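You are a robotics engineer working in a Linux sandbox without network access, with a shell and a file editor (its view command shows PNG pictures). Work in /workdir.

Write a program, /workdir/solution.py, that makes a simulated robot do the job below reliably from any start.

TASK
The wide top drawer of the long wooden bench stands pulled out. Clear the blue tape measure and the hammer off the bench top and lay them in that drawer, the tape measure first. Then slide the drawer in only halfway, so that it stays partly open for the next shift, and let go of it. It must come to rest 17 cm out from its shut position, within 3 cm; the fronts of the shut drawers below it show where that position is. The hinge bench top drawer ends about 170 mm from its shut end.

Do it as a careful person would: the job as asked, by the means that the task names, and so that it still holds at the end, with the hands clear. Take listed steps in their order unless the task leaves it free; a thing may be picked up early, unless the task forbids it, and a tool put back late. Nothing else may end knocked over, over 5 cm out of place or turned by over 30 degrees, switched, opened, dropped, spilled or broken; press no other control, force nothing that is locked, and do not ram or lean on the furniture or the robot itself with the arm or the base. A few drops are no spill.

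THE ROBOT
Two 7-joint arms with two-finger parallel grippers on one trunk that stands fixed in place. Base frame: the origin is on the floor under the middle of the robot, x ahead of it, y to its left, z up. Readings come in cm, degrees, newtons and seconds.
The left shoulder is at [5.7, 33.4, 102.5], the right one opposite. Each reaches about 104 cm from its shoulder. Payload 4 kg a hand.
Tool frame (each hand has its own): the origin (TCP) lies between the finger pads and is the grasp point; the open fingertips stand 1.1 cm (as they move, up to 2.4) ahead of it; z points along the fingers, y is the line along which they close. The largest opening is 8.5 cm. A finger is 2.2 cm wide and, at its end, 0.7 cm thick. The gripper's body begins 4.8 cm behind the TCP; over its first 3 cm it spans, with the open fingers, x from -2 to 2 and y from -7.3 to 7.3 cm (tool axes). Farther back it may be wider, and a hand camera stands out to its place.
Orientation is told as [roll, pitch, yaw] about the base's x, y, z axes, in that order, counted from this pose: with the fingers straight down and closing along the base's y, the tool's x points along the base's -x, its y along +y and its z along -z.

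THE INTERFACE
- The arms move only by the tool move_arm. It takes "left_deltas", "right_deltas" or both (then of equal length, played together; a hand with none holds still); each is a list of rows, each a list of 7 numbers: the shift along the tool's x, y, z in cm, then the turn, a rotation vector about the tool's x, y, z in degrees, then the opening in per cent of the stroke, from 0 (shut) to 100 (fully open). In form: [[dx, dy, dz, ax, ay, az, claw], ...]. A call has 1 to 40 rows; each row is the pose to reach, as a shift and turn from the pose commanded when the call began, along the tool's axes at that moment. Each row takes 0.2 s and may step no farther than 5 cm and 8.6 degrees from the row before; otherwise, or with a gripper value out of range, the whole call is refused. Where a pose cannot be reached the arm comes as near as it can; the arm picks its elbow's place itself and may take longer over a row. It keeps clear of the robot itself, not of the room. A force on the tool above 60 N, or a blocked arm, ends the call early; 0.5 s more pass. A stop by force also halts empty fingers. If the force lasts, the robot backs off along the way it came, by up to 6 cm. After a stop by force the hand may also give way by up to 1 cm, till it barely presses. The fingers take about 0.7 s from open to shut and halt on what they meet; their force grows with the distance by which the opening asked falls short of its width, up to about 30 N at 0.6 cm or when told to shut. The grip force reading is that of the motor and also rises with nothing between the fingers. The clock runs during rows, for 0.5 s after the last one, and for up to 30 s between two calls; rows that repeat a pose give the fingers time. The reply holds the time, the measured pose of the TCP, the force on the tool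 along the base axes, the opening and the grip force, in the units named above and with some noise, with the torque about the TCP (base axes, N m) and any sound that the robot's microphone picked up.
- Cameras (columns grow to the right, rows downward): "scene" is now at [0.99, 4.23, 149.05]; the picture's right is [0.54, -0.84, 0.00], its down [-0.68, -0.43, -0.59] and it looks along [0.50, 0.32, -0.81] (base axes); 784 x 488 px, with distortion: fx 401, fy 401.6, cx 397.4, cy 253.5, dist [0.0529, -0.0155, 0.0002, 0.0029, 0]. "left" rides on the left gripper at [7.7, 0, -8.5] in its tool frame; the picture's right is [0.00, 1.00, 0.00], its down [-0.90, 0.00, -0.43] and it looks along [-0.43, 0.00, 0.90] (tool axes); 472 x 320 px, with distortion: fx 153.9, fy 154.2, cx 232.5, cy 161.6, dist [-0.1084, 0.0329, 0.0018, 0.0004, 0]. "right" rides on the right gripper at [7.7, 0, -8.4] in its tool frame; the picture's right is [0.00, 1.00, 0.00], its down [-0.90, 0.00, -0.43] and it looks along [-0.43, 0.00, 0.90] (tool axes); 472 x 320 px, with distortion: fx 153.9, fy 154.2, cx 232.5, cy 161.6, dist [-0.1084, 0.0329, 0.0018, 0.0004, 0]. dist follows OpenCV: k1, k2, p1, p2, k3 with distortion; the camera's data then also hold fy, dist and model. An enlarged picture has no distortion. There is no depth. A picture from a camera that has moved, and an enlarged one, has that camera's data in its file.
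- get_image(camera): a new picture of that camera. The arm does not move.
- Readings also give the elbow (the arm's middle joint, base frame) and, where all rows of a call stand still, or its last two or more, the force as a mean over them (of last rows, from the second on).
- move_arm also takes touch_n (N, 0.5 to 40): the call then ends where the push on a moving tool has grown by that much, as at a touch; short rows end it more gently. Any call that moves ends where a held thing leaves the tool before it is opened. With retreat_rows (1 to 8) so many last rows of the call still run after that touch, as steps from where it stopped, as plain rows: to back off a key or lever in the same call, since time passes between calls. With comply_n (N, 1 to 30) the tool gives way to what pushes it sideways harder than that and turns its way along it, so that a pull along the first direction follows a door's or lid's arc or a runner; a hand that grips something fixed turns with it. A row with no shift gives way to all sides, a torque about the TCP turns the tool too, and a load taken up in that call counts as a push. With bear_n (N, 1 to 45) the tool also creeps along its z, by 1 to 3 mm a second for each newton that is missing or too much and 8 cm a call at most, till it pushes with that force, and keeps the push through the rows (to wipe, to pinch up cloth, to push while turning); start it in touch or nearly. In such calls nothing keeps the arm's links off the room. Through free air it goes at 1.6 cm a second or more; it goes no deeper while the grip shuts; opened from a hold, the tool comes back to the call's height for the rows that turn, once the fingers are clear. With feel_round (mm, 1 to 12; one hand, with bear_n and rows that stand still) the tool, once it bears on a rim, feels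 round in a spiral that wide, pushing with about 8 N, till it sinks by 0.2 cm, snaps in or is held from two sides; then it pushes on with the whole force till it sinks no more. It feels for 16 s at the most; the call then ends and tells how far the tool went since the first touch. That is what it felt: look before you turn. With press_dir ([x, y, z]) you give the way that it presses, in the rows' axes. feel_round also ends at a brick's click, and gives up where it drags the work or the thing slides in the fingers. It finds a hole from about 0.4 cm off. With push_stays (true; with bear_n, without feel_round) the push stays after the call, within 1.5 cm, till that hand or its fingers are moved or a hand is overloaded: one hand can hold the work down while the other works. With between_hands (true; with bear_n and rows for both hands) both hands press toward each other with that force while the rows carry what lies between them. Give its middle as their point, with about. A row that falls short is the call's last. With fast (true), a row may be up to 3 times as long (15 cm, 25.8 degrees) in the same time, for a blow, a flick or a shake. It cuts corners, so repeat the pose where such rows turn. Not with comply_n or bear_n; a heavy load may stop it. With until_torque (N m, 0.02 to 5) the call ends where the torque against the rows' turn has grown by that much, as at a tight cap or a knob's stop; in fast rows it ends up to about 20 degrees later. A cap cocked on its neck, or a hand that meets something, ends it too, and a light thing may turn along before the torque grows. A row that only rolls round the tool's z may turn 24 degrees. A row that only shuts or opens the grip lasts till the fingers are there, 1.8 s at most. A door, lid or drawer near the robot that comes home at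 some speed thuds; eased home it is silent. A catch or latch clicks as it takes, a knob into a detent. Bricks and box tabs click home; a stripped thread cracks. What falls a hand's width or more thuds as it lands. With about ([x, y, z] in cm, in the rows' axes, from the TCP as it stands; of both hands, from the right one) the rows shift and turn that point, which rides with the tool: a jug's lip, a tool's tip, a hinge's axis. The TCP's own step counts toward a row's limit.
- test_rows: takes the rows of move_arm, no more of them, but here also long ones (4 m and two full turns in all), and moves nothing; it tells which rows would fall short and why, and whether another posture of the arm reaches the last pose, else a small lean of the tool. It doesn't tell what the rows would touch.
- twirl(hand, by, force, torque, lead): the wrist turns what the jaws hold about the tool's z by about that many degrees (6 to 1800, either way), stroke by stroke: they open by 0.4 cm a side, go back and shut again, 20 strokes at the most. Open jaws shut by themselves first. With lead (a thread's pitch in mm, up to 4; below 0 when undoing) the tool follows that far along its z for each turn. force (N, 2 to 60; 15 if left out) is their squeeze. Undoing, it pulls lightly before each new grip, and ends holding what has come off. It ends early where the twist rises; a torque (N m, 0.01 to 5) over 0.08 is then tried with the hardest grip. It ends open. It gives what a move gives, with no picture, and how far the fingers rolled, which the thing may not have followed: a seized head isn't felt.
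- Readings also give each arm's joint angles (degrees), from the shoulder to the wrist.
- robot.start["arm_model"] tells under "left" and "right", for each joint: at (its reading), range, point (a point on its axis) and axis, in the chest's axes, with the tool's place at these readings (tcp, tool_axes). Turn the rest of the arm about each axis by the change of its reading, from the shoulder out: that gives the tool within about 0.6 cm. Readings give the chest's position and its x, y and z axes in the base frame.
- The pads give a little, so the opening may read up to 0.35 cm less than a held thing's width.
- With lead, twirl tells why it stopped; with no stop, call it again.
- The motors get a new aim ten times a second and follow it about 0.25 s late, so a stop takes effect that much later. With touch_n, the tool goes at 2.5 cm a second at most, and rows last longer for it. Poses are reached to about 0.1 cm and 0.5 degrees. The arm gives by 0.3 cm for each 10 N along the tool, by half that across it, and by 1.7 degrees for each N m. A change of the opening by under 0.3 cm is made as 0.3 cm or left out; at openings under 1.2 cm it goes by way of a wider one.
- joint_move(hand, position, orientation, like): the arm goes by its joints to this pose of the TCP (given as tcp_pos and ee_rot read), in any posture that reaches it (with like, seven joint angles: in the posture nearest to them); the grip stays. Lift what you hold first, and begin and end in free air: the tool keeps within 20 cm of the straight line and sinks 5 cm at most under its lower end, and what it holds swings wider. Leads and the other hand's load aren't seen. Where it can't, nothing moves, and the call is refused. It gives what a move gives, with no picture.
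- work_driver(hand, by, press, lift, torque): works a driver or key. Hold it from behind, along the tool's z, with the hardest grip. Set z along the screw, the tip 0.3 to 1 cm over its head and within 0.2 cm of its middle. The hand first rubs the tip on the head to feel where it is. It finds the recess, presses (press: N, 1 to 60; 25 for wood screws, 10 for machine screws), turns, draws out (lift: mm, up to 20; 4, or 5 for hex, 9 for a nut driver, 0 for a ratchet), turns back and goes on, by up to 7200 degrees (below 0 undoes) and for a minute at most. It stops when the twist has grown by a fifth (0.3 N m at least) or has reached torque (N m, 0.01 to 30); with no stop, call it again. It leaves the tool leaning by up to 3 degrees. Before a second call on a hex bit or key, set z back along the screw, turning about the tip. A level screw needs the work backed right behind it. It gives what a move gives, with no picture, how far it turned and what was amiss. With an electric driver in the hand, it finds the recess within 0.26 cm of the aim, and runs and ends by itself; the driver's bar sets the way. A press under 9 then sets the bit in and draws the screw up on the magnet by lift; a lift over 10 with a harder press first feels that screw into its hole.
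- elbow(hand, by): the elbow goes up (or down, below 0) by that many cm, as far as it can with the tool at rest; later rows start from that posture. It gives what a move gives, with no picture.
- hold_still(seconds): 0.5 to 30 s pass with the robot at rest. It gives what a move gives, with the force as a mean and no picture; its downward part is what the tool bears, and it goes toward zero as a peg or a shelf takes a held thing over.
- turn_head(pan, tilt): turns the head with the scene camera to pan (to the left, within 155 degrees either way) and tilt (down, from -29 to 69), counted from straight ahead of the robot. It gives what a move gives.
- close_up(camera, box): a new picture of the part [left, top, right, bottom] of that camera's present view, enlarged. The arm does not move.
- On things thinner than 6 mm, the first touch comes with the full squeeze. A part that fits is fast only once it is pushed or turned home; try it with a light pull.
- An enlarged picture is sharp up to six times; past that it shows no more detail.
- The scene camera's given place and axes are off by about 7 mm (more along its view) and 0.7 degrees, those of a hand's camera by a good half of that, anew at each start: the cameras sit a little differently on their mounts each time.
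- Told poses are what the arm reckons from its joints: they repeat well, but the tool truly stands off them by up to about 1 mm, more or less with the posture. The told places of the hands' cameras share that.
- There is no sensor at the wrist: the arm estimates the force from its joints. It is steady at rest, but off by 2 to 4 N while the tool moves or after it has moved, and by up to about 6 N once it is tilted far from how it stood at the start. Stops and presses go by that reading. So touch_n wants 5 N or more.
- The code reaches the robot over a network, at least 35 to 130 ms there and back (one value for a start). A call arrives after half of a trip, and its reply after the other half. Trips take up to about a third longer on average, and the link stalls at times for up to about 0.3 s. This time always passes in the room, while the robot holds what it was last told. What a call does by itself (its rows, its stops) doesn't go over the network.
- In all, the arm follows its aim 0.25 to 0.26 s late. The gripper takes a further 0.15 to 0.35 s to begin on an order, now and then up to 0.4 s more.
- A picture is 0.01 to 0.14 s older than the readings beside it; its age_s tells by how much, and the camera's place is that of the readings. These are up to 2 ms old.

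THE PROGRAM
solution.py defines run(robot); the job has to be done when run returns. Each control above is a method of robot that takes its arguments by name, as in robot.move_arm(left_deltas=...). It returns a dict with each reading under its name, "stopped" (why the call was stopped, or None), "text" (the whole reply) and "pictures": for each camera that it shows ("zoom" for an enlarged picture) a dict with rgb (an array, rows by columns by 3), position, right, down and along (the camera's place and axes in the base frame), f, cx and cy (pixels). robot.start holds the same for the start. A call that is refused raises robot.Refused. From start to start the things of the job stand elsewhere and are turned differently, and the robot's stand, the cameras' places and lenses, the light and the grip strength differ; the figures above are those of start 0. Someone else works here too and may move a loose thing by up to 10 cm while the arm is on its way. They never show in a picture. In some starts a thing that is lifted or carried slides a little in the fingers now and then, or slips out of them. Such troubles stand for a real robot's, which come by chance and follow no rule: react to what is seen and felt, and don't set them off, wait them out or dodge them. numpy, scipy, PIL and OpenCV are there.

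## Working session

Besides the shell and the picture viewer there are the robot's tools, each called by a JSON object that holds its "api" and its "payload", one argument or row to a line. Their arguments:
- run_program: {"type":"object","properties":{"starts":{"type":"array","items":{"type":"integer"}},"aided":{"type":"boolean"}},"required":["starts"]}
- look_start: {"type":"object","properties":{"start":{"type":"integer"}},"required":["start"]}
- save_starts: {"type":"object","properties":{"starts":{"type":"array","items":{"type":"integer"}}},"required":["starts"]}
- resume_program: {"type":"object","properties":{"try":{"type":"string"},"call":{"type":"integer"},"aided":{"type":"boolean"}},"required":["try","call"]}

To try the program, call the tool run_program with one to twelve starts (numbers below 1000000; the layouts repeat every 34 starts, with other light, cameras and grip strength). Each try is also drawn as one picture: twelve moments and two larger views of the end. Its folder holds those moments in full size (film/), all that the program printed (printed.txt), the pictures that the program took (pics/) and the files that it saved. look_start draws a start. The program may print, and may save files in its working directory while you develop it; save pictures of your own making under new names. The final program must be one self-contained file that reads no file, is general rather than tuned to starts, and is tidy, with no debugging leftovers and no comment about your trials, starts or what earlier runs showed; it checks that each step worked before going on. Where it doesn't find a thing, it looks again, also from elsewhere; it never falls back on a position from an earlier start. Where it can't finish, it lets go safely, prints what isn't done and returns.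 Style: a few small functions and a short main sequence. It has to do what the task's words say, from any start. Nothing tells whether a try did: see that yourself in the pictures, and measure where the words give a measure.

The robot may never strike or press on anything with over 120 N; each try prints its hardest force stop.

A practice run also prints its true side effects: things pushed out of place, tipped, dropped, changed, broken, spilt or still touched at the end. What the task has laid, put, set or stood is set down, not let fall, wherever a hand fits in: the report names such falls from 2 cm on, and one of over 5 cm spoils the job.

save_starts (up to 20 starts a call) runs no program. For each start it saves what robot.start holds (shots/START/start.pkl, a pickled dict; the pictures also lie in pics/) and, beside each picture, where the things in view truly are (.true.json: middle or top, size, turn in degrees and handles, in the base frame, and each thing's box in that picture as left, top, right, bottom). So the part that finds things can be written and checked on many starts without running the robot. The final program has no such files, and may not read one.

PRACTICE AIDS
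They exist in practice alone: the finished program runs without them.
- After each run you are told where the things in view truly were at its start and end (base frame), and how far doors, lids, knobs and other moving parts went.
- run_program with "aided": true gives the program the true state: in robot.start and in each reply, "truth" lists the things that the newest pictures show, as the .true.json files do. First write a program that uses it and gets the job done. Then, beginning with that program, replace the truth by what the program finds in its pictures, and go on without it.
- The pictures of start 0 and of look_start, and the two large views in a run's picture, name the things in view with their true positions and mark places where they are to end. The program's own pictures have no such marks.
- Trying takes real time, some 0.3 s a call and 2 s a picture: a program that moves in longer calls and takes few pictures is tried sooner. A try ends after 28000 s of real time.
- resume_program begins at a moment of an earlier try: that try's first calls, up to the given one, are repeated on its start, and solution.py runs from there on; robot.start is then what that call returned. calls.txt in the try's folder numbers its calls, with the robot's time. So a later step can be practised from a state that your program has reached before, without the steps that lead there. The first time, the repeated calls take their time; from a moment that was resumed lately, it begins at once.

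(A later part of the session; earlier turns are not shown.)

View /workdir/dev/m0.png

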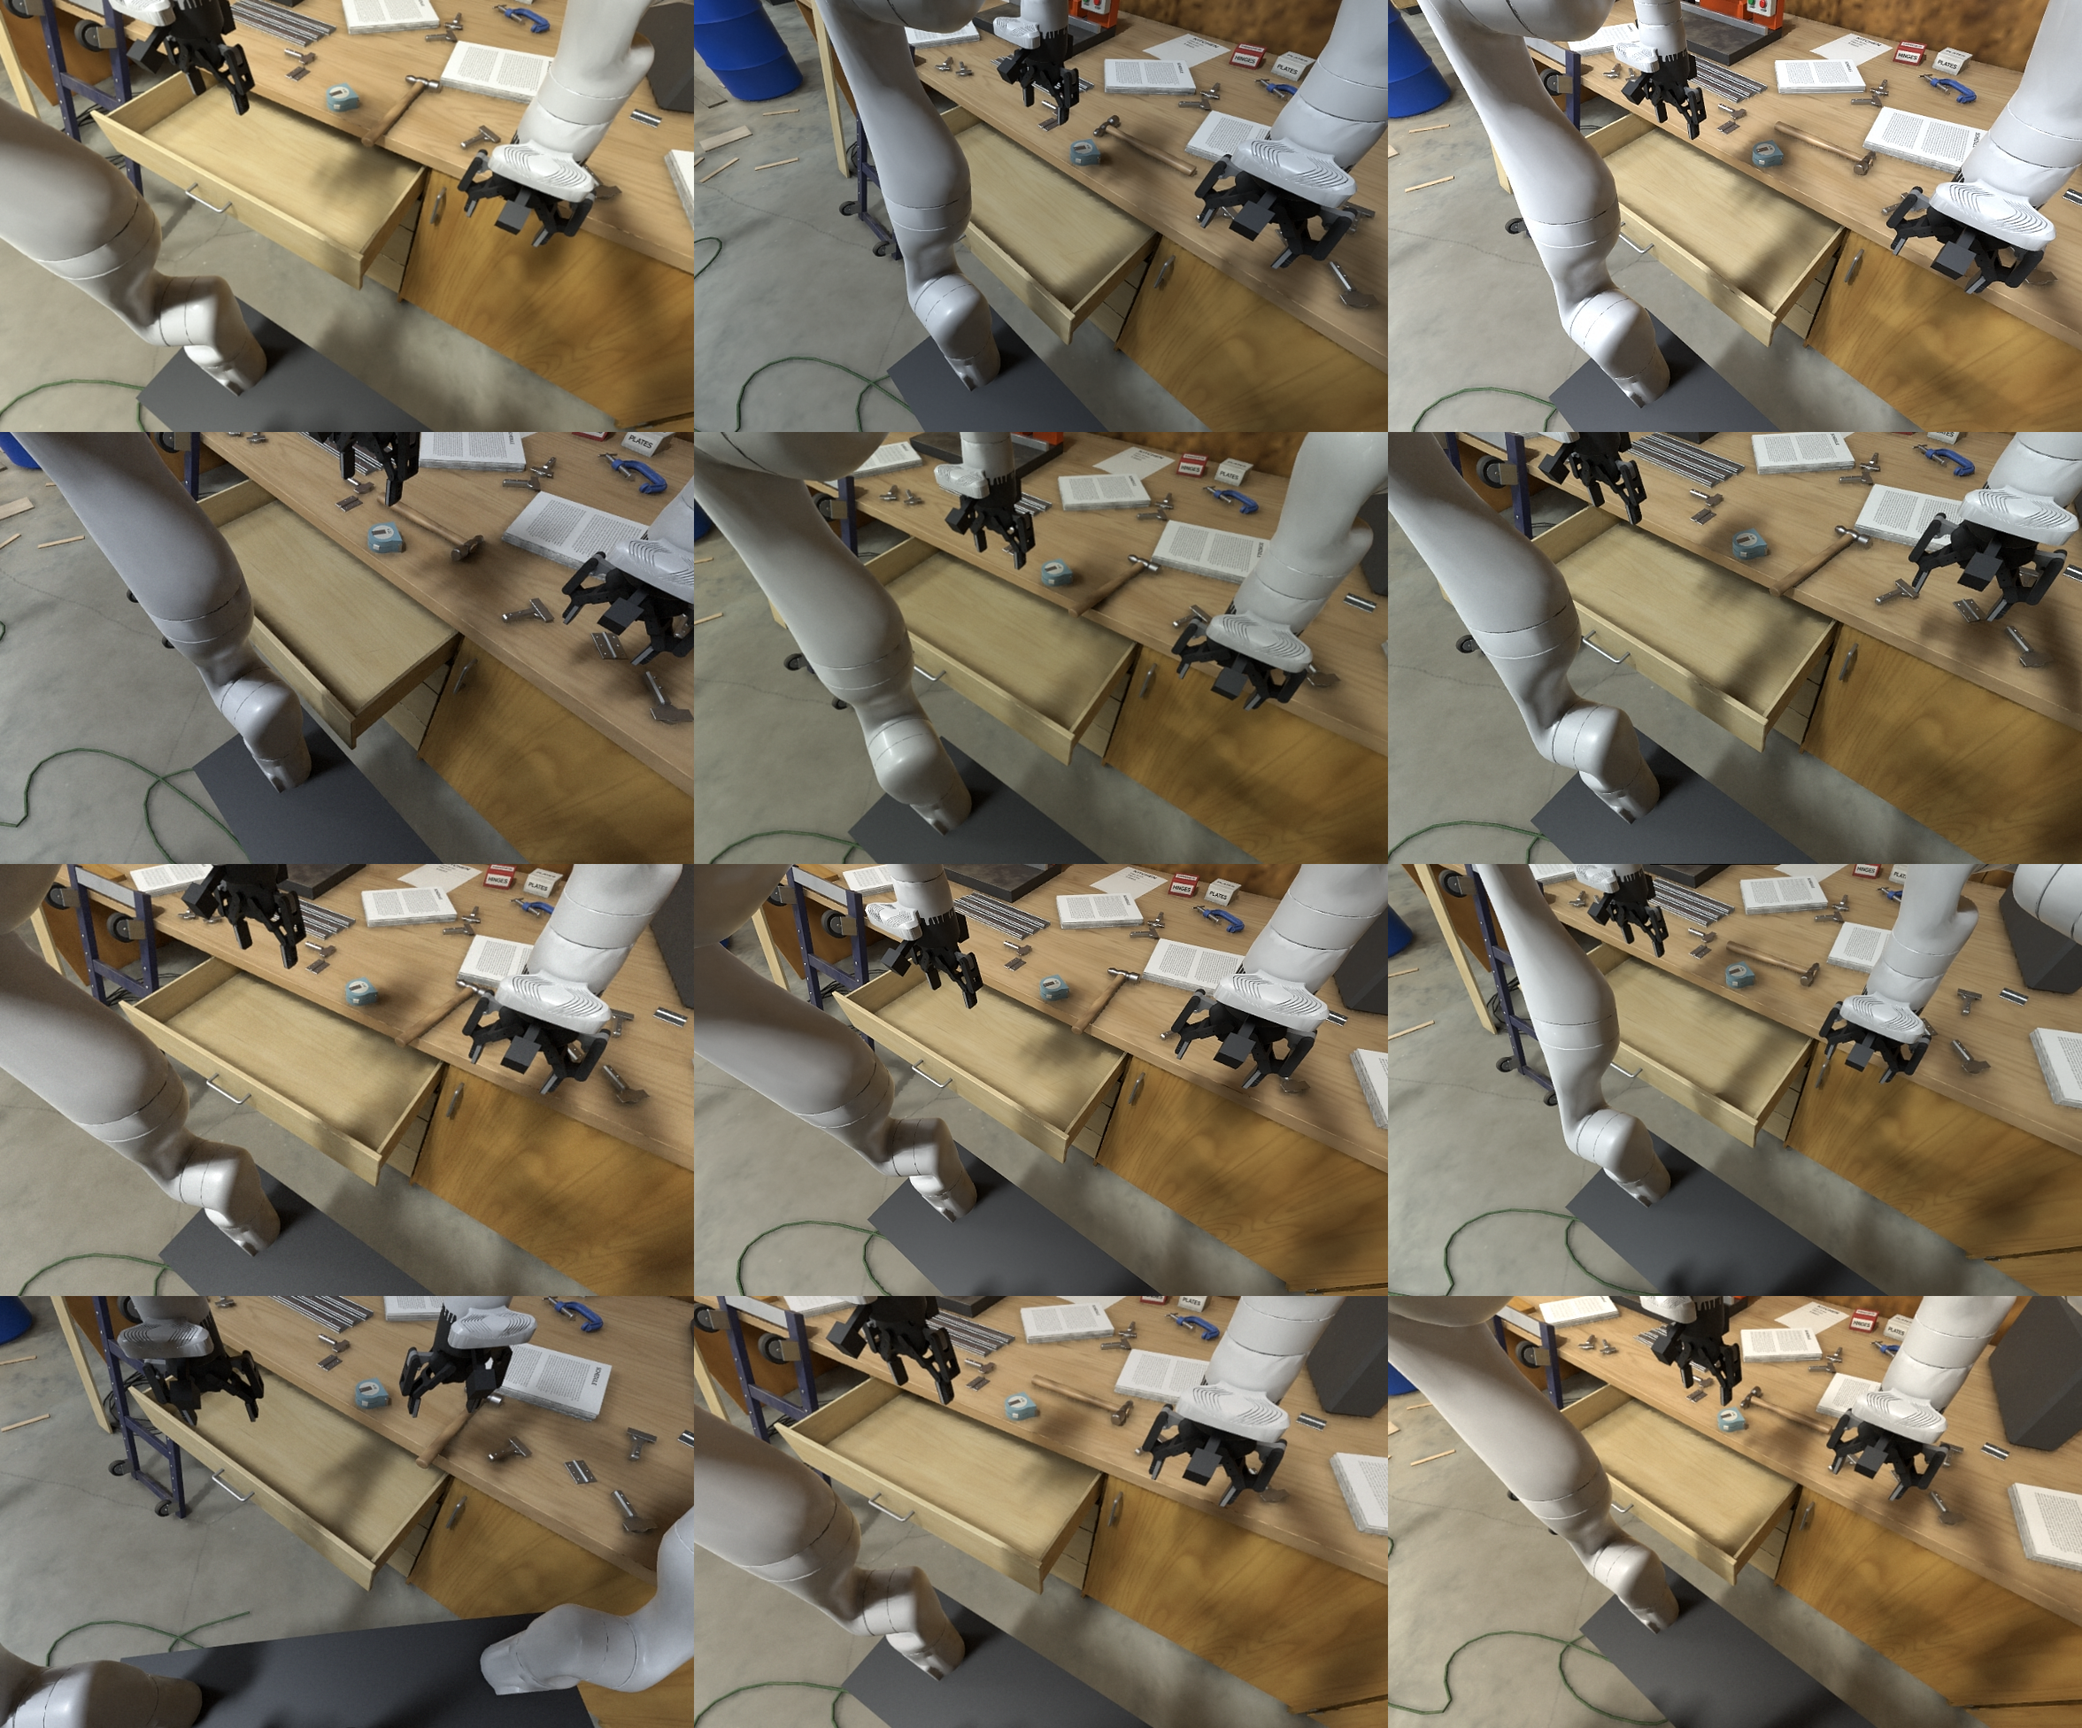

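View /workdir/dev/m2.png

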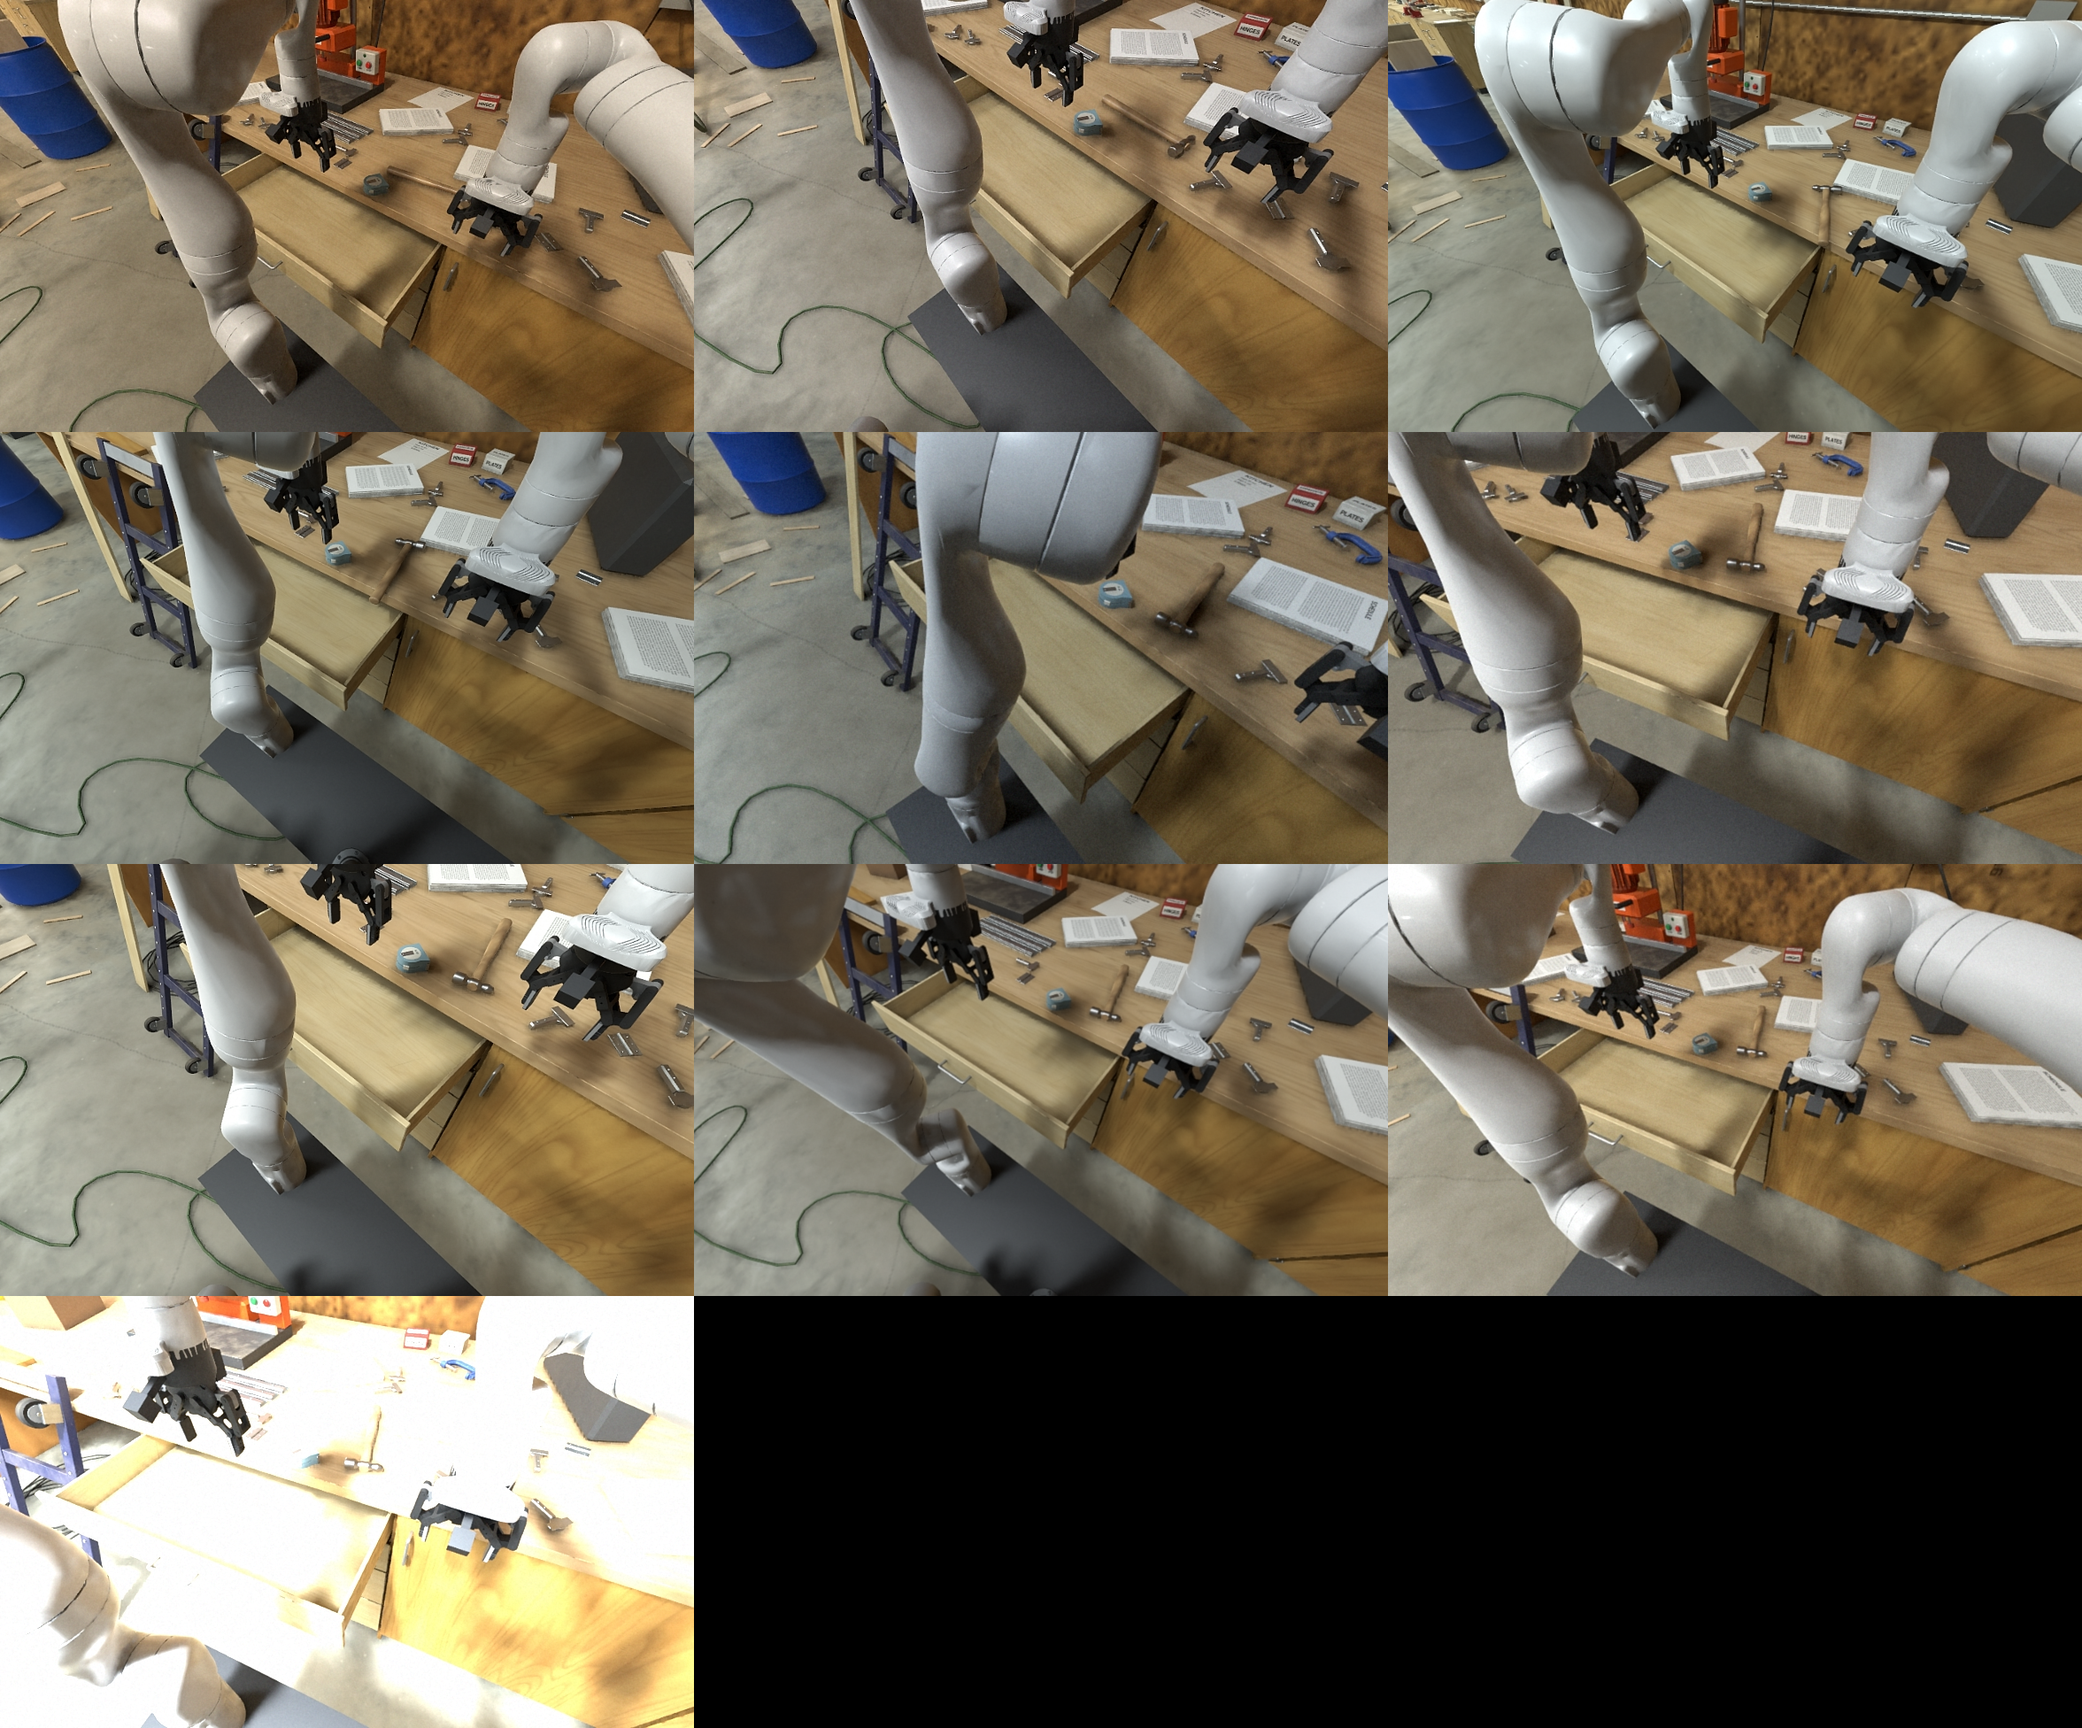

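{"api": "look_start", "payload": {
  "start": 9
}}

```text
t: 0.0
left_tcp_pos: [43.37, 15.18, 112.6]
left_ee_rot: [-0.1, 0.0, 0.0]
left_force: [0.0, 0.0, 0.0]
left_ft_torque: [0.0, 0.0, 0.0]
left_gripper_width: 8.51
left_finger_force: 0.1
left_joint angles: [-1.4, 17.3, -38.3, 75.0, 10.6, 91.2, 144.6]
left_elbow: [18.1, 34.01, 142.8]
right_tcp_pos: [41.53, -19.67, 112.74]
right_ee_rot: [0.0, 0.0, 0.0]
right_force: [0.0, 0.0, 0.0]
right_ft_torque: [0.0, 0.0, 0.0]
right_gripper_width: 8.51
right_finger_force: 0.1
right_joint angles: [-22.4, 16.2, -58.3, 80.4, 13.7, 90.9, 145.4]
right_elbow: [16.01, -38.0, 143.0]
chest position: [0.01, 0.01, 102.47]
chest axes: [[1.0, 0.0, 0.0], [0.0, 1.0, 0.0], [0.0, 0.0, 1.0]]
head pan, tilt: [-6.6, 60.1]
pictures: runs/003_start9/pics/000_scene.png, runs/003_start9/pics/000_right.png, runs/003_start9/pics/000_left.png
```

```bash
cd /workdir; python3 -c "
from PIL import Image
import numpy as np
W=Image.new('RGB',(472*4,320*5))
for j,i in enumerate([0,3,9,12,20,24,26,28,32,33]):
    for k,c in enumerate(['left','right']):
        n=j*2+k
        W.paste(Image.open(f'shots/{i}/pics/000_{c}.png'),(472*(n%4),320*(n//4)))
W.save('dev/h.png')
import json
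for i in range(34):
    o=[]
    for c in ['scene','left','right']:
        a=np.array(Image.open(f'shots/{i}/pics/000_{c}.png'));j=json.load(open(f'shots/{i}/pics/000_{c}.json'))
        o.append(f'{a.shape[1]} {a.mean((0,1)).round()} sat {(a.min(2)>250).mean():.2f} f {j[\"f\"]}')
    print(i,' | '.join(o))
"
```

```text
0 784 [143. 129. 103.] sat 0.00 f 401.0 | 472 [171. 160. 125.] sat 0.01 f 153.9 | 472 [133. 115.  85.] sat 0.00 f 153.9
1 784 [109. 104.  93.] sat 0.00 f 369.3 | 472 [109.  97.  79.] sat 0.00 f 153.9 | 472 [113. 103.  85.] sat 0.00 f 153.9
2 784 [151. 140. 123.] sat 0.02 f 370.3 | 472 [128. 116.  95.] sat 0.00 f 153.9 | 472 [140. 127. 106.] sat 0.01 f 153.9
3 784 [111. 104.  91.] sat 0.00 f 408.8 | 472 [117. 110.  95.] sat 0.00 f 153.9 | 472 [114. 106.  88.] sat 0.00 f 153.9
4 784 [108. 100.  80.] sat 0.00 f 378.7 | 472 [104.  94.  70.] sat 0.00 f 153.9 | 472 [109.  99.  76.] sat 0.00 f 153.9
5 784 [118. 111.  92.] sat 0.00 f 413.3 | 472 [116. 109.  91.] sat 0.00 f 153.9 | 472 [107. 103.  85.] sat 0.00 f 153.9
6 784 [131. 118.  96.] sat 0.00 f 382.3 | 472 [111. 109.  93.] sat 0.00 f 153.9 | 472 [120. 109.  89.] sat 0.00 f 153.9
7 784 [124. 112.  93.] sat 0.00 f 347.2 | 472 [110.  99.  81.] sat 0.00 f 153.9 | 472 [113.  99.  78.] sat 0.00 f 153.9
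8 784 [124. 116.  97.] sat 0.00 f 337.1 | 472 [130. 113.  86.] sat 0.00 f 153.9 | 472 [117. 104.  82.] sat 0.00 f 153.9
9 784 [108. 102.  90.] sat 0.00 f 361.2 | 472 [116. 109.  95.] sat 0.00 f 153.9 | 472 [114. 108.  92.] sat 0.00 f 153.9
10 784 [126. 113.  91.] sat 0.00 f 376.4 | 472 [145. 133. 112.] sat 0.01 f 153.9 | 472 [156. 144. 118.] sat 0.01 f 153.9
11 784 [141. 124.  98.] sat 0.00 f 322.5 | 472 [127. 112.  86.] sat 0.00 f 153.9 | 472 [130. 123.  98.] sat 0.00 f 153.9
12 784 [137. 132. 117.] sat 0.00 f 372.5 | 472 [146. 137. 112.] sat 0.02 f 153.9 | 472 [130. 118.  95.] sat 0.00 f 153.9
13 784 [120. 116. 101.] sat 0.00 f 315.2 | 472 [125. 112.  89.] sat 0.00 f 153.9 | 472 [101.  93.  77.] sat 0.00 f 153.9
14 784 [132. 126. 107.] sat 0.00 f 391.1 | 472 [118. 113.  95.] sat 0.00 f 153.9 | 472 [131. 123. 101.] sat 0.00 f 153.9
15 784 [130. 110.  87.] sat 0.00 f 414.4 | 472 [113. 100.  80.] sat 0.00 f 153.9 | 472 [135. 118.  91.] sat 0.00 f 153.9
16 784 [114. 103.  79.] sat 0.00 f 405.1 | 472 [109.  96.  72.] sat 0.00 f 153.9 | 472 [112.  98.  70.] sat 0.00 f 153.9
17 784 [136. 125. 103.] sat 0.00 f 365.0 | 472 [138. 124.  97.] sat 0.00 f 153.9 | 472 [151. 135. 105.] sat 0.01 f 153.9
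18 784 [118. 108.  87.] sat 0.00 f 299.7 | 472 [112. 102.  81.] sat 0.00 f 153.9 | 472 [105. 100.  80.] sat 0.00 f 153.9
19 784 [160. 143. 119.] sat 0.03 f 334.2 | 472 [156. 145. 124.] sat 0.02 f 153.9 | 472 [124. 112.  91.] sat 0.00 f 153.9
20 784 [115. 114.  95.] sat 0.00 f 403.4 | 472 [127. 112.  86.] sat 0.00 f 153.9 | 472 [115.  94.  69.] sat 0.00 f 153.9
21 784 [110. 103.  88.] sat 0.00 f 339.2 | 472 [131. 118.  93.] sat 0.00 f 153.9 | 472 [123. 108.  84.] sat 0.00 f 153.9
22 784 [141. 130. 111.] sat 0.00 f 318.5 | 472 [141. 126. 105.] sat 0.00 f 153.9 | 472 [127. 118.  93.] sat 0.00 f 153.9
23 784 [121. 111.  93.] sat 0.00 f 348.3 | 472 [104.  97.  79.] sat 0.00 f 153.9 | 472 [123. 112.  89.] sat 0.00 f 153.9
24 784 [128. 109.  85.] sat 0.00 f 313.1 | 472 [137. 124.  95.] sat 0.00 f 153.9 | 472 [121. 106.  79.] sat 0.00 f 153.9
25 784 [130. 117.  99.] sat 0.00 f 344.4 | 472 [114. 100.  79.] sat 0.00 f 153.9 | 472 [124. 110.  88.] sat 0.00 f 153.9
26 784 [124. 118. 101.] sat 0.00 f 310.2 | 472 [136. 127. 102.] sat 0.00 f 153.9 | 472 [130. 116.  90.] sat 0.00 f 153.9
27 784 [112. 106.  90.] sat 0.00 f 298.6 | 472 [129. 118.  92.] sat 0.00 f 153.9 | 472 [122. 108.  84.] sat 0.00 f 153.9
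28 784 [108. 104.  94.] sat 0.00 f 402.1 | 472 [99. 87. 70.] sat 0.00 f 153.9 | 472 [89. 86. 73.] sat 0.00 f 153.9
29 784 [127. 115.  96.] sat 0.00 f 364.6 | 472 [113. 100.  80.] sat 0.00 f 153.9 | 472 [110. 100.  82.] sat 0.00 f 153.9
30 784 [144. 135. 113.] sat 0.01 f 372.3 | 472 [123. 113.  91.] sat 0.00 f 153.9 | 472 [144. 132. 107.] sat 0.01 f 153.9
31 784 [116. 108.  92.] sat 0.00 f 294.6 | 472 [127. 115.  94.] sat 0.00 f 153.9 | 472 [115. 106.  86.] sat 0.00 f 153.9
32 784 [140. 126. 104.] sat 0.00 f 301.0 | 472 [130. 119.  92.] sat 0.00 f 153.9 | 472 [143. 126.  97.] sat 0.00 f 153.9
33 784 [234. 226. 203.] sat 0.46 f 380.7 | 472 [142. 137. 117.] sat 0.00 f 153.9 | 472 [126. 117.  95.] sat 0.00 f 153.9
```

View /workdir/dev/h.png

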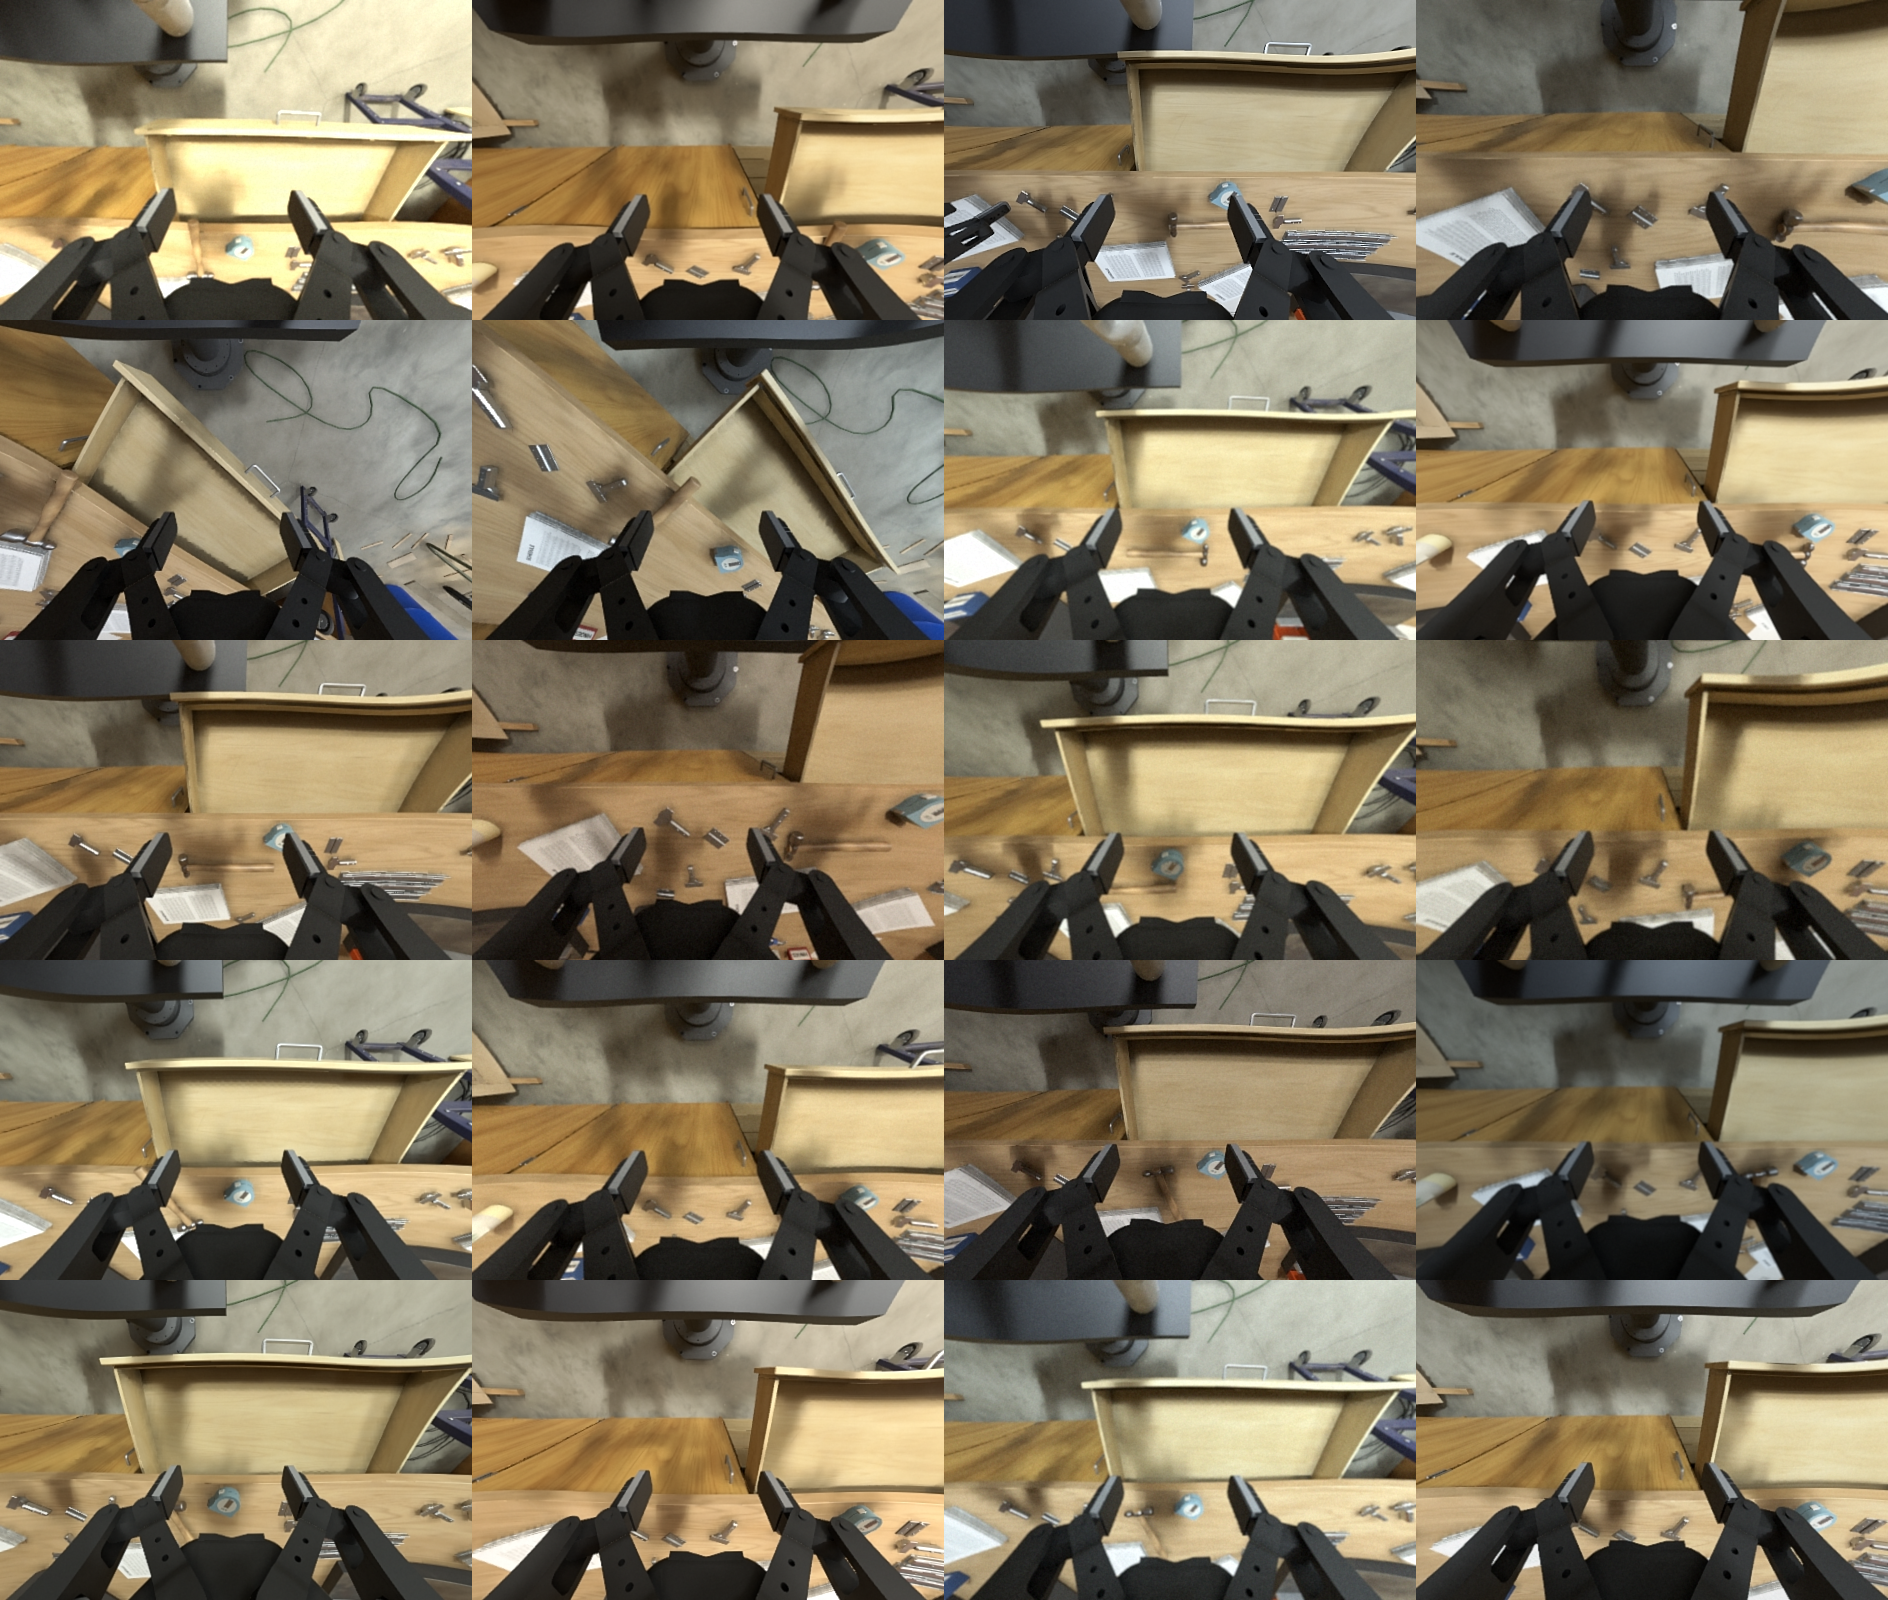

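```bash
cd /workdir; cat > dev/base.py <<'E'
import pickle
import numpy as np
from scipy.spatial.transform import Rotation as Rot

DOWN = np.diag([-1.0, 1.0, -1.0])
def rotz(d): return Rot.from_euler("z", d, degrees=True).as_matrix()
class Arm:
    def __init__(s, robot, side):
        s.robot, s.side = robot, side
        s.read(robot.start); s.claw = 100
    def read(s, r):
        s.r = r
        s.p = np.array(r[s.side + "_tcp_pos"])
        s.R = Rot.from_euler("xyz", r[s.side + "_ee_rot"], degrees=True).as_matrix() @ DOWN
        s.q = np.array(r[s.side + "_joint angles"])
        return r
    def rows(s, way, claw, step=4.0, turn=8.0):
        out = []; p0, R0 = s.p, s.R
        for p, R in way:
            p = np.array(p, float)
            rv = Rot.from_matrix(R @ R0.T).as_rotvec()
            n = int(max(1, np.ceil(np.linalg.norm(p - p0) / step), np.ceil(np.degrees(np.linalg.norm(rv)) / turn)))
            for k in range(1, n + 1):
                pk = p0 + (p - p0) * k / n; Rk = Rot.from_rotvec(rv * k / n).as_matrix() @ R0
                out.append([*(s.R.T @ (pk - s.p)), *Rot.from_matrix(s.R.T @ Rk).as_rotvec(degrees=True), claw])
            p0, R0 = p, R
        return [[float(x) for x in r] for r in out]
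    def go(s, way, claw=None, step=4.0, turn=8.0, hold=0, **kw):
        if claw is not None: s.claw = claw
        rows = s.rows(way, s.claw, step, turn)
        rows += [rows[-1]] * hold
        r = s.read(s.robot.move_arm(**{s.side + "_deltas": rows}, **kw))
        return r
def pose(yaw, lean=0, az=0):
    ax = np.array([np.sin(np.radians(az)), -np.cos(np.radians(az)), 0])
    return Rot.from_rotvec(ax * lean, degrees=True).as_matrix() @ rotz(yaw) @ DOWN
def thing(r, name):
    return next(t for t in r["truth"] if t["name"] == name)
E
cat dev/base.py > solution.py; cat >> solution.py <<'E'
def run(robot):
    print(type(robot.start["truth"]), robot.start["truth"])
    L, R = Arm(robot, "left"), Arm(robot, "right")
    r = R.go([([35, -30, 115], pose(0))]); print(r["text"], r["pictures"].keys())
    r = robot.close_up(camera="scene", box=[350, 50, 550, 190]); print(r["text"], {k:(v if k!='rgb' else v.shape) for k,v in r["pictures"]["zoom"].items()})
    r = robot.close_up(camera="scene", box=[360, 160, 560, 360])
    r = robot.close_up(camera="scene", box=[90, 70, 300, 260])
    r = L.go([([55, 45, 115], pose(90)), ([62, 45, 115], pose(180))]); print(r["text"], r["pictures"].keys())
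    r = robot.get_image(camera="left"); print(r["text"], r["pictures"].keys())
    r = robot.close_up(camera="left", box=[116, 0, 356, 200]); print(r["text"], {k:(v if k!='rgb' else v.shape) for k,v in r["pictures"]["zoom"].items()})
    r = robot.close_up(camera="left", box=[0, 0, 472, 320]); print(r["text"], {k:(v if k!='rgb' else v.shape) for k,v in r["pictures"]["zoom"].items()})
    r = L.go([([69.8, 51.6, 100], pose(150))]); print(r["text"])
    r = robot.close_up(camera="left", box=[136, 80, 336, 260])
    r = L.go([([69.8, 51.6, 105], pose(240))]); print(r["text"])
    r = robot.close_up(camera="left", box=[136, 80, 336, 260])
    r = L.go([([78, 36.7, 108], pose(180, 20))]); print(r["text"])
    r = robot.close_up(camera="left", box=[86, 20, 386, 280])
    r = robot.turn_head(pan=35, tilt=50); print(r["text"], r["pictures"].keys())
    print(robot.test_rows(left_deltas=[[10,0,0,0,0,0,100],[30,0,0,0,0,0,100]]))
E
```

```text
(no output)
```

{"api": "run_program", "payload": {
  "starts": [0],
  "aided": true
}}

```text
start 0: the program ran to its end; ended at 20 s after 16 calls; force stops 0; side effects: none; picture: runs/004_start0/film.png
truly, at the start (base frame, cm): tape measure middle [69.8, 51.6, 91.7], turned -120.0 degrees; hinge bench top drawer inside top [62.5, 67.0, 73.2], turned -90.0 degrees; hammer middle [74.6, 36.7, 91.5], turned 0.0 degrees; hinge bench top drawer middle [56.3, 67.0, 75.7], slid to 33.0 (shut 0.0, open 42.9); steel cup hinge middle [74.9, 15.0, 90.8], turned 153.0 degrees; steel cup hinge middle [75.1, -10.9, 90.8], turned 46.0 degrees
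truly, at the end (base frame, cm): tape measure middle [69.8, 51.6, 91.7], turned -120.0 degrees; hinge bench top drawer inside top [62.5, 67.0, 73.2], turned -90.0 degrees; hammer middle [74.6, 36.7, 91.5], turned 0.0 degrees; hinge bench top drawer middle [56.3, 67.0, 75.7], slid to 33.0 (shut 0.0, open 42.9); steel cup hinge middle [74.9, 15.0, 90.8], turned 153.0 degrees; stack of paper middle [105.0, 20.0, 91.2], turned -170.0 degrees; steel butt hinge middle [75.0, 70.0, 90.4], turned 177.0 degrees; steel butt hinge middle [80.0, 0.0, 90.4], turned 47.0 degrees; steel cup hinge middle [114.9, 43.1, 90.8], turned 130.0 degrees; steel cup hinge middle [82.0, 75.1, 90.8], turned 91.0 degrees
truly, parts that move: hinge bench top drawer slides from 0 (shut) to 429 (open) mm: 330 at the start, 330 to 330 on the way, 330 at the end
6.72, 108.02]
left_ee_rot: [-0.1, 20.1, -179.8]
left_force: [-0.3, 1.0, 0.1]
left_ft_torque: [-0.19, -0.26, -0.12]
left_gripper_width: 8.51
left_finger_force: 0.0
left_joint angles: [9.8, 49.6, 49.9, 34.6, -42.6, 85.5, 16.2]
left_elbow: [37.98, 28.29, 129.4]
right_tcp_pos: [35.03, -29.98, 114.95]
right_ee_rot: [0.0, 0.0, 0.0]
right_force: [-1.2, -1.7, 0.1]
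right_ft_torque: [0.4, -0.18, 0.05]
right_gripper_width: 8.51
right_finger_force: 0.1
right_joint angles: [20.4, -3.5, 13.6, 90.8, 0.8, 92.6, 173.2]
right_elbow: [3.92, -34.39, 144.5]
chest position: [0.0, -0.0, 102.49]
chest axes: [[1.0, 0.0, 0.0], [0.0, 1.0, 0.0], [0.0, 0.0, 1.0]]
head pan, tilt: [35.0, 50.1] dict_keys([])
{'stopped': None, 'text': 'left hand would fall short: row 1, 2 (row 1: joint 4 at its end (1 is at the shoulder); short by 6.9 cm and 0.0 degrees; no clear posture reaches the last pose from here)', 'left hand would fall short': 'row 1, 2 (row 1: joint 4 at its end (1 is at the shoulder); short by 6.9 cm and 0.0 degrees; no clear posture reaches the last pose from here)', 'truth': [{'name': 'tape measure', 'centre': [69.8, 51.6, 91.7], 'size': [7.6, 3.4, 7.1], 'yaw': -120.0, 'tilt': 90, 'foot_top_z': [90.0, 93.4]}, {'name': 'hinge bench top drawer inside', 'top': [62.5, 67.0, 73.2], 'size': [84.4, 52.8], 'yaw': -90.0}, {'name': 'hammer', 'centre': [74.6, 36.7, 91.5], 'size': [31.0, 10.6, 3.1], 'yaw': 0.0, 'tilt': 0, 'foot_top_z': [89.9, 93.1], 'handles': [[67.7, 36.8, 91.2]]}, {'name': 'hinge bench top drawer', 'centre': [56.3, 67.0, 75.7], 'handles': [[29.8, 67.0, 79.3]], 'moves': 'slides', 'axis': [-1.0, 0.0, 0.0], 'now': 33.0, 'shut_open': [0.0, 42.9]}, {'name': 'steel cup hinge', 'centre': [74.9, 15.0, 90.8], 'size': [9.7, 3.4, 1.6], 'yaw': 153.0, 'tilt': 0, 'foot_top_z': [90.0, 91.6]}, {'name': 'stack of paper', 'centre': [105.0, 20.0, 91.2], 'size': [21.5, 30.2, 2.4], 'yaw': -170.0, 'tilt': 0, 'foot_top_z': [90.0, 92.4]}, {'name': 'steel butt hinge', 'centre': [75.0, 70.0, 90.4], 'size': [6.2, 4.6, 0.8], 'yaw': 177.0, 'tilt': 0, 'foot_top_z': [90.0, 90.8]}, {'name': 'steel butt hinge', 'centre': [80.0, 0.0, 90.4], 'size': [6.2, 4.6, 0.8], 'yaw':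 47.0, 'tilt': 0, 'foot_top_z': [90.0, 90.8]}, {'name': 'steel cup hinge', 'centre': [114.9, 43.1, 90.8], 'size': [9.7, 3.4, 1.6], 'yaw': 130.0, 'tilt': 0, 'foot_top_z': [90.0, 91.6]}, {'name': 'steel cup hinge', 'centre': [82.0, 75.1, 90.8], 'size': [9.7, 3.4, 1.6], 'yaw': 91.0, 'tilt': 0, 'foot_top_z': [90.0, 91.6]}], 'pictures': {}}
```

```bash
cd /workdir/runs/004_start0; ls . pics film; cat calls.txt; grep -v "elbow\|chest\|torque\|finger_f" printed.txt | cut -c1-600 | sed -n 2,200p | grep -v "^right_" | head -90
```

```text
.:
calls.txt
film
film.png
pics
printed.txt
solution.py

film:
00_0s.png
01_0s.png
02_8s.png
03_8s.png
04_8s.png
05_8s.png
06_16s.png
07_16s.png
08_16s.png
09_16s.png
10_20s.png
11_20s.png

pics:
000_left.json
000_left.png
000_right.json
000_right.png
000_scene.json
000_scene.png
002_zoom.json
002_zoom.png
003_zoom.json
003_zoom.png
004_zoom.json
004_zoom.png
007_left.json
007_left.png
008_zoom.json
008_zoom.png
009_zoom.json
009_zoom.png
011_zoom.json
011_zoom.png
014_zoom.json
014_zoom.png
016_zoom.json
016_zoom.png
1 2.6 s move_arm
2 2.7 s close_up
3 2.9 s close_up
4 3.0 s close_up
5 8.5 s move_arm
6 8.6 s get_image
7 8.7 s close_up
8 8.9 s close_up
9 10.4 s move_arm
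10 10.6 s close_up
11 16.0 s move_arm
12 16.1 s close_up
13 18.6 s move_arm
14 18.8 s close_up
15 20.0 s turn_head
16 20.1 s test_rows
t: 2.6
left_tcp_pos: [31.7, 48.14, 115.31]
left_ee_rot: [0.0, 0.0, -0.1]
left_force: [-0.1, -0.1, -0.1]
left_gripper_width: 8.51
left_joint angles: [-34.4, -2.0, -3.5, 88.9, -0.1, 93.2, -149.0]
right joints allow a turn about the tool's z of: [350.0, 0.0]
head pan, tilt: [32.7, 53.7] dict_keys([])
3.54 times; it has an f, cx and cy of its own {'position': array([  0.99,   4.23, 149.05]), 'right': array([ 0.5395, -0.842 ,  0.    ]), 'down': array([-0.6781, -0.4345, -0.5927]), 'along': array([ 0.499 ,  0.3198, -0.8054]), 'f': 1418.8, 'cx': 208.8, 'cy': 710.4, 'age_s': 0.118, 'rgb': (488, 784, 3)}
t: 8.5
left_tcp_pos: [46.7, 46.14, 115.04]
left_ee_rot: [-0.3, -0.1, 58.2]
left_force: [0.8, -0.2, 0.6]
left_gripper_width: 8.51
left_joint angles: [25.8, 44.7, 109.7, 70.6, -48.6, 117.3, -174.7]
left hand out of reach, approached as far as the arm can: row 8 (row 8: joint 6, 7 at its end (1 is at the shoulder); short by 0.4 cm and 1.0 degrees)
left joints allow a turn about the tool's z of: [360.0, 0.0]
head pan, tilt: [32.7, 53.7] dict_keys([])
taken dict_keys(['left'])
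1.46 times; it has an f, cx and cy of its own {'position': array([ 42.46,  39.59, 123.55]), 'right': array([-0.8496,  0.5274, -0.006 ]), 'down': array([0.4736, 0.7676, 0.4319]), 'along': array([ 0.2324,  0.364 , -0.902 ]), 'f': 224.7, 'cx': 230.9, 'cy': 259.3, 'age_s': 0.103, 'rgb': (319, 472, 3)}
0.91 times; it has an f, cx and cy of its own {'position': array([ 42.46,  39.59, 123.54]), 'right': array([-0.8496,  0.5274, -0.0059]), 'down': array([0.4736, 0.7676, 0.4318]), 'along': array([ 0.2323,  0.3641, -0.902 ]), 'f': 140.6, 'cx': 233.7, 'cy': 162.2, 'age_s': 0.109, 'rgb': (319, 472, 3)}
t: 10.4
left_tcp_pos: [46.83, 46.11, 114.96]
left_ee_rot: [-0.3, -0.1, 58.8]
left_force: [0.2, -0.4, 0.7]
left_gripper_width: 8.51
left_joint angles: [25.7, 44.9, 109.7, 70.5, -48.8, 117.3, -175.3]
left hand out of reach, approached as far as the arm can: row 1 (row 1: joint 6, 7 at its end (1 is at the shoulder); short by 2.2 cm and 7.0 degrees)
left joints allow a turn about the tool's z of: [360.0, 0.0]
head pan, tilt: [32.7, 53.7]
t: 16.0
left_tcp_pos: [68.71, 51.42, 105.32]
left_ee_rot: [-0.1, 0.2, -112.1]
left_force: [0.6, 0.0, 0.4]
left_gripper_width: 8.51
left_joint angles: [-15.1, 61.3, 51.9, 2.3, -50.8, 117.2, -50.7]
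left hand out of reach, approached as far as the arm can: row 23 (row 23: joint 4, 6 at its end (1 is at the shoulder); short by 1.2 cm and 8.0 degrees)
left joints allow a turn about the tool's z of: [220.0, -120.0]
head pan, tilt: [32.7, 53.7]
t: 18.6
left_tcp_pos: [77.97, 36.76, 107.97]
left_ee_rot: [-0.3, 20.0, -180.0]
left_force: [-0.4, 1.2, 0.2]
left_gripper_width: 8.51
left_joint angles: [9.7, 49.7, 50.0, 34.4, -42.6, 85.6, 16.3]
left joints allow a turn about the tool's z of: [160.0, -190.0]
head pan, tilt: [32.7, 53.7]
t: 20.0
left_tcp_pos: [77.98, 36.72, 108.02]
left_ee_rot: [-0.1, 20.1, -179.8]
left_force: [-0.3, 1.0, 0.1]
left_gripper_width: 8.51
left_joint angles: [9.8, 49.6, 49.9, 34.6, -42.6, 85.5, 16.2]
head pan, tilt: [35.0, 50.1] dict_keys([])
{'stopped': None, 'text': 'left hand would fall short: row 1, 2 (row 1: joint 4 at its end (1 is at the shoulder); short by 6.9 cm and 0.0 degrees; no clear posture reaches the last pose from here)', 'left hand would fall short': 'row 1, 2 (row 1: joint 4 at its end (1 is at the shoulder); short by 6.9 cm and 0.0 degrees; no clear posture reaches the last pose from here)', 'truth': [{'name': 'tape measure', 'centre': [69.8, 51.6, 91.7], 'size': [7.6, 3.4, 7.1], 'yaw': -120.0, 'tilt': 90, 'foot_top_z': [90.0, 93.4]}, {'name': 'hinge bench top drawer inside', 'top': [62.5, 67.0, 73.2], 'size': [
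```

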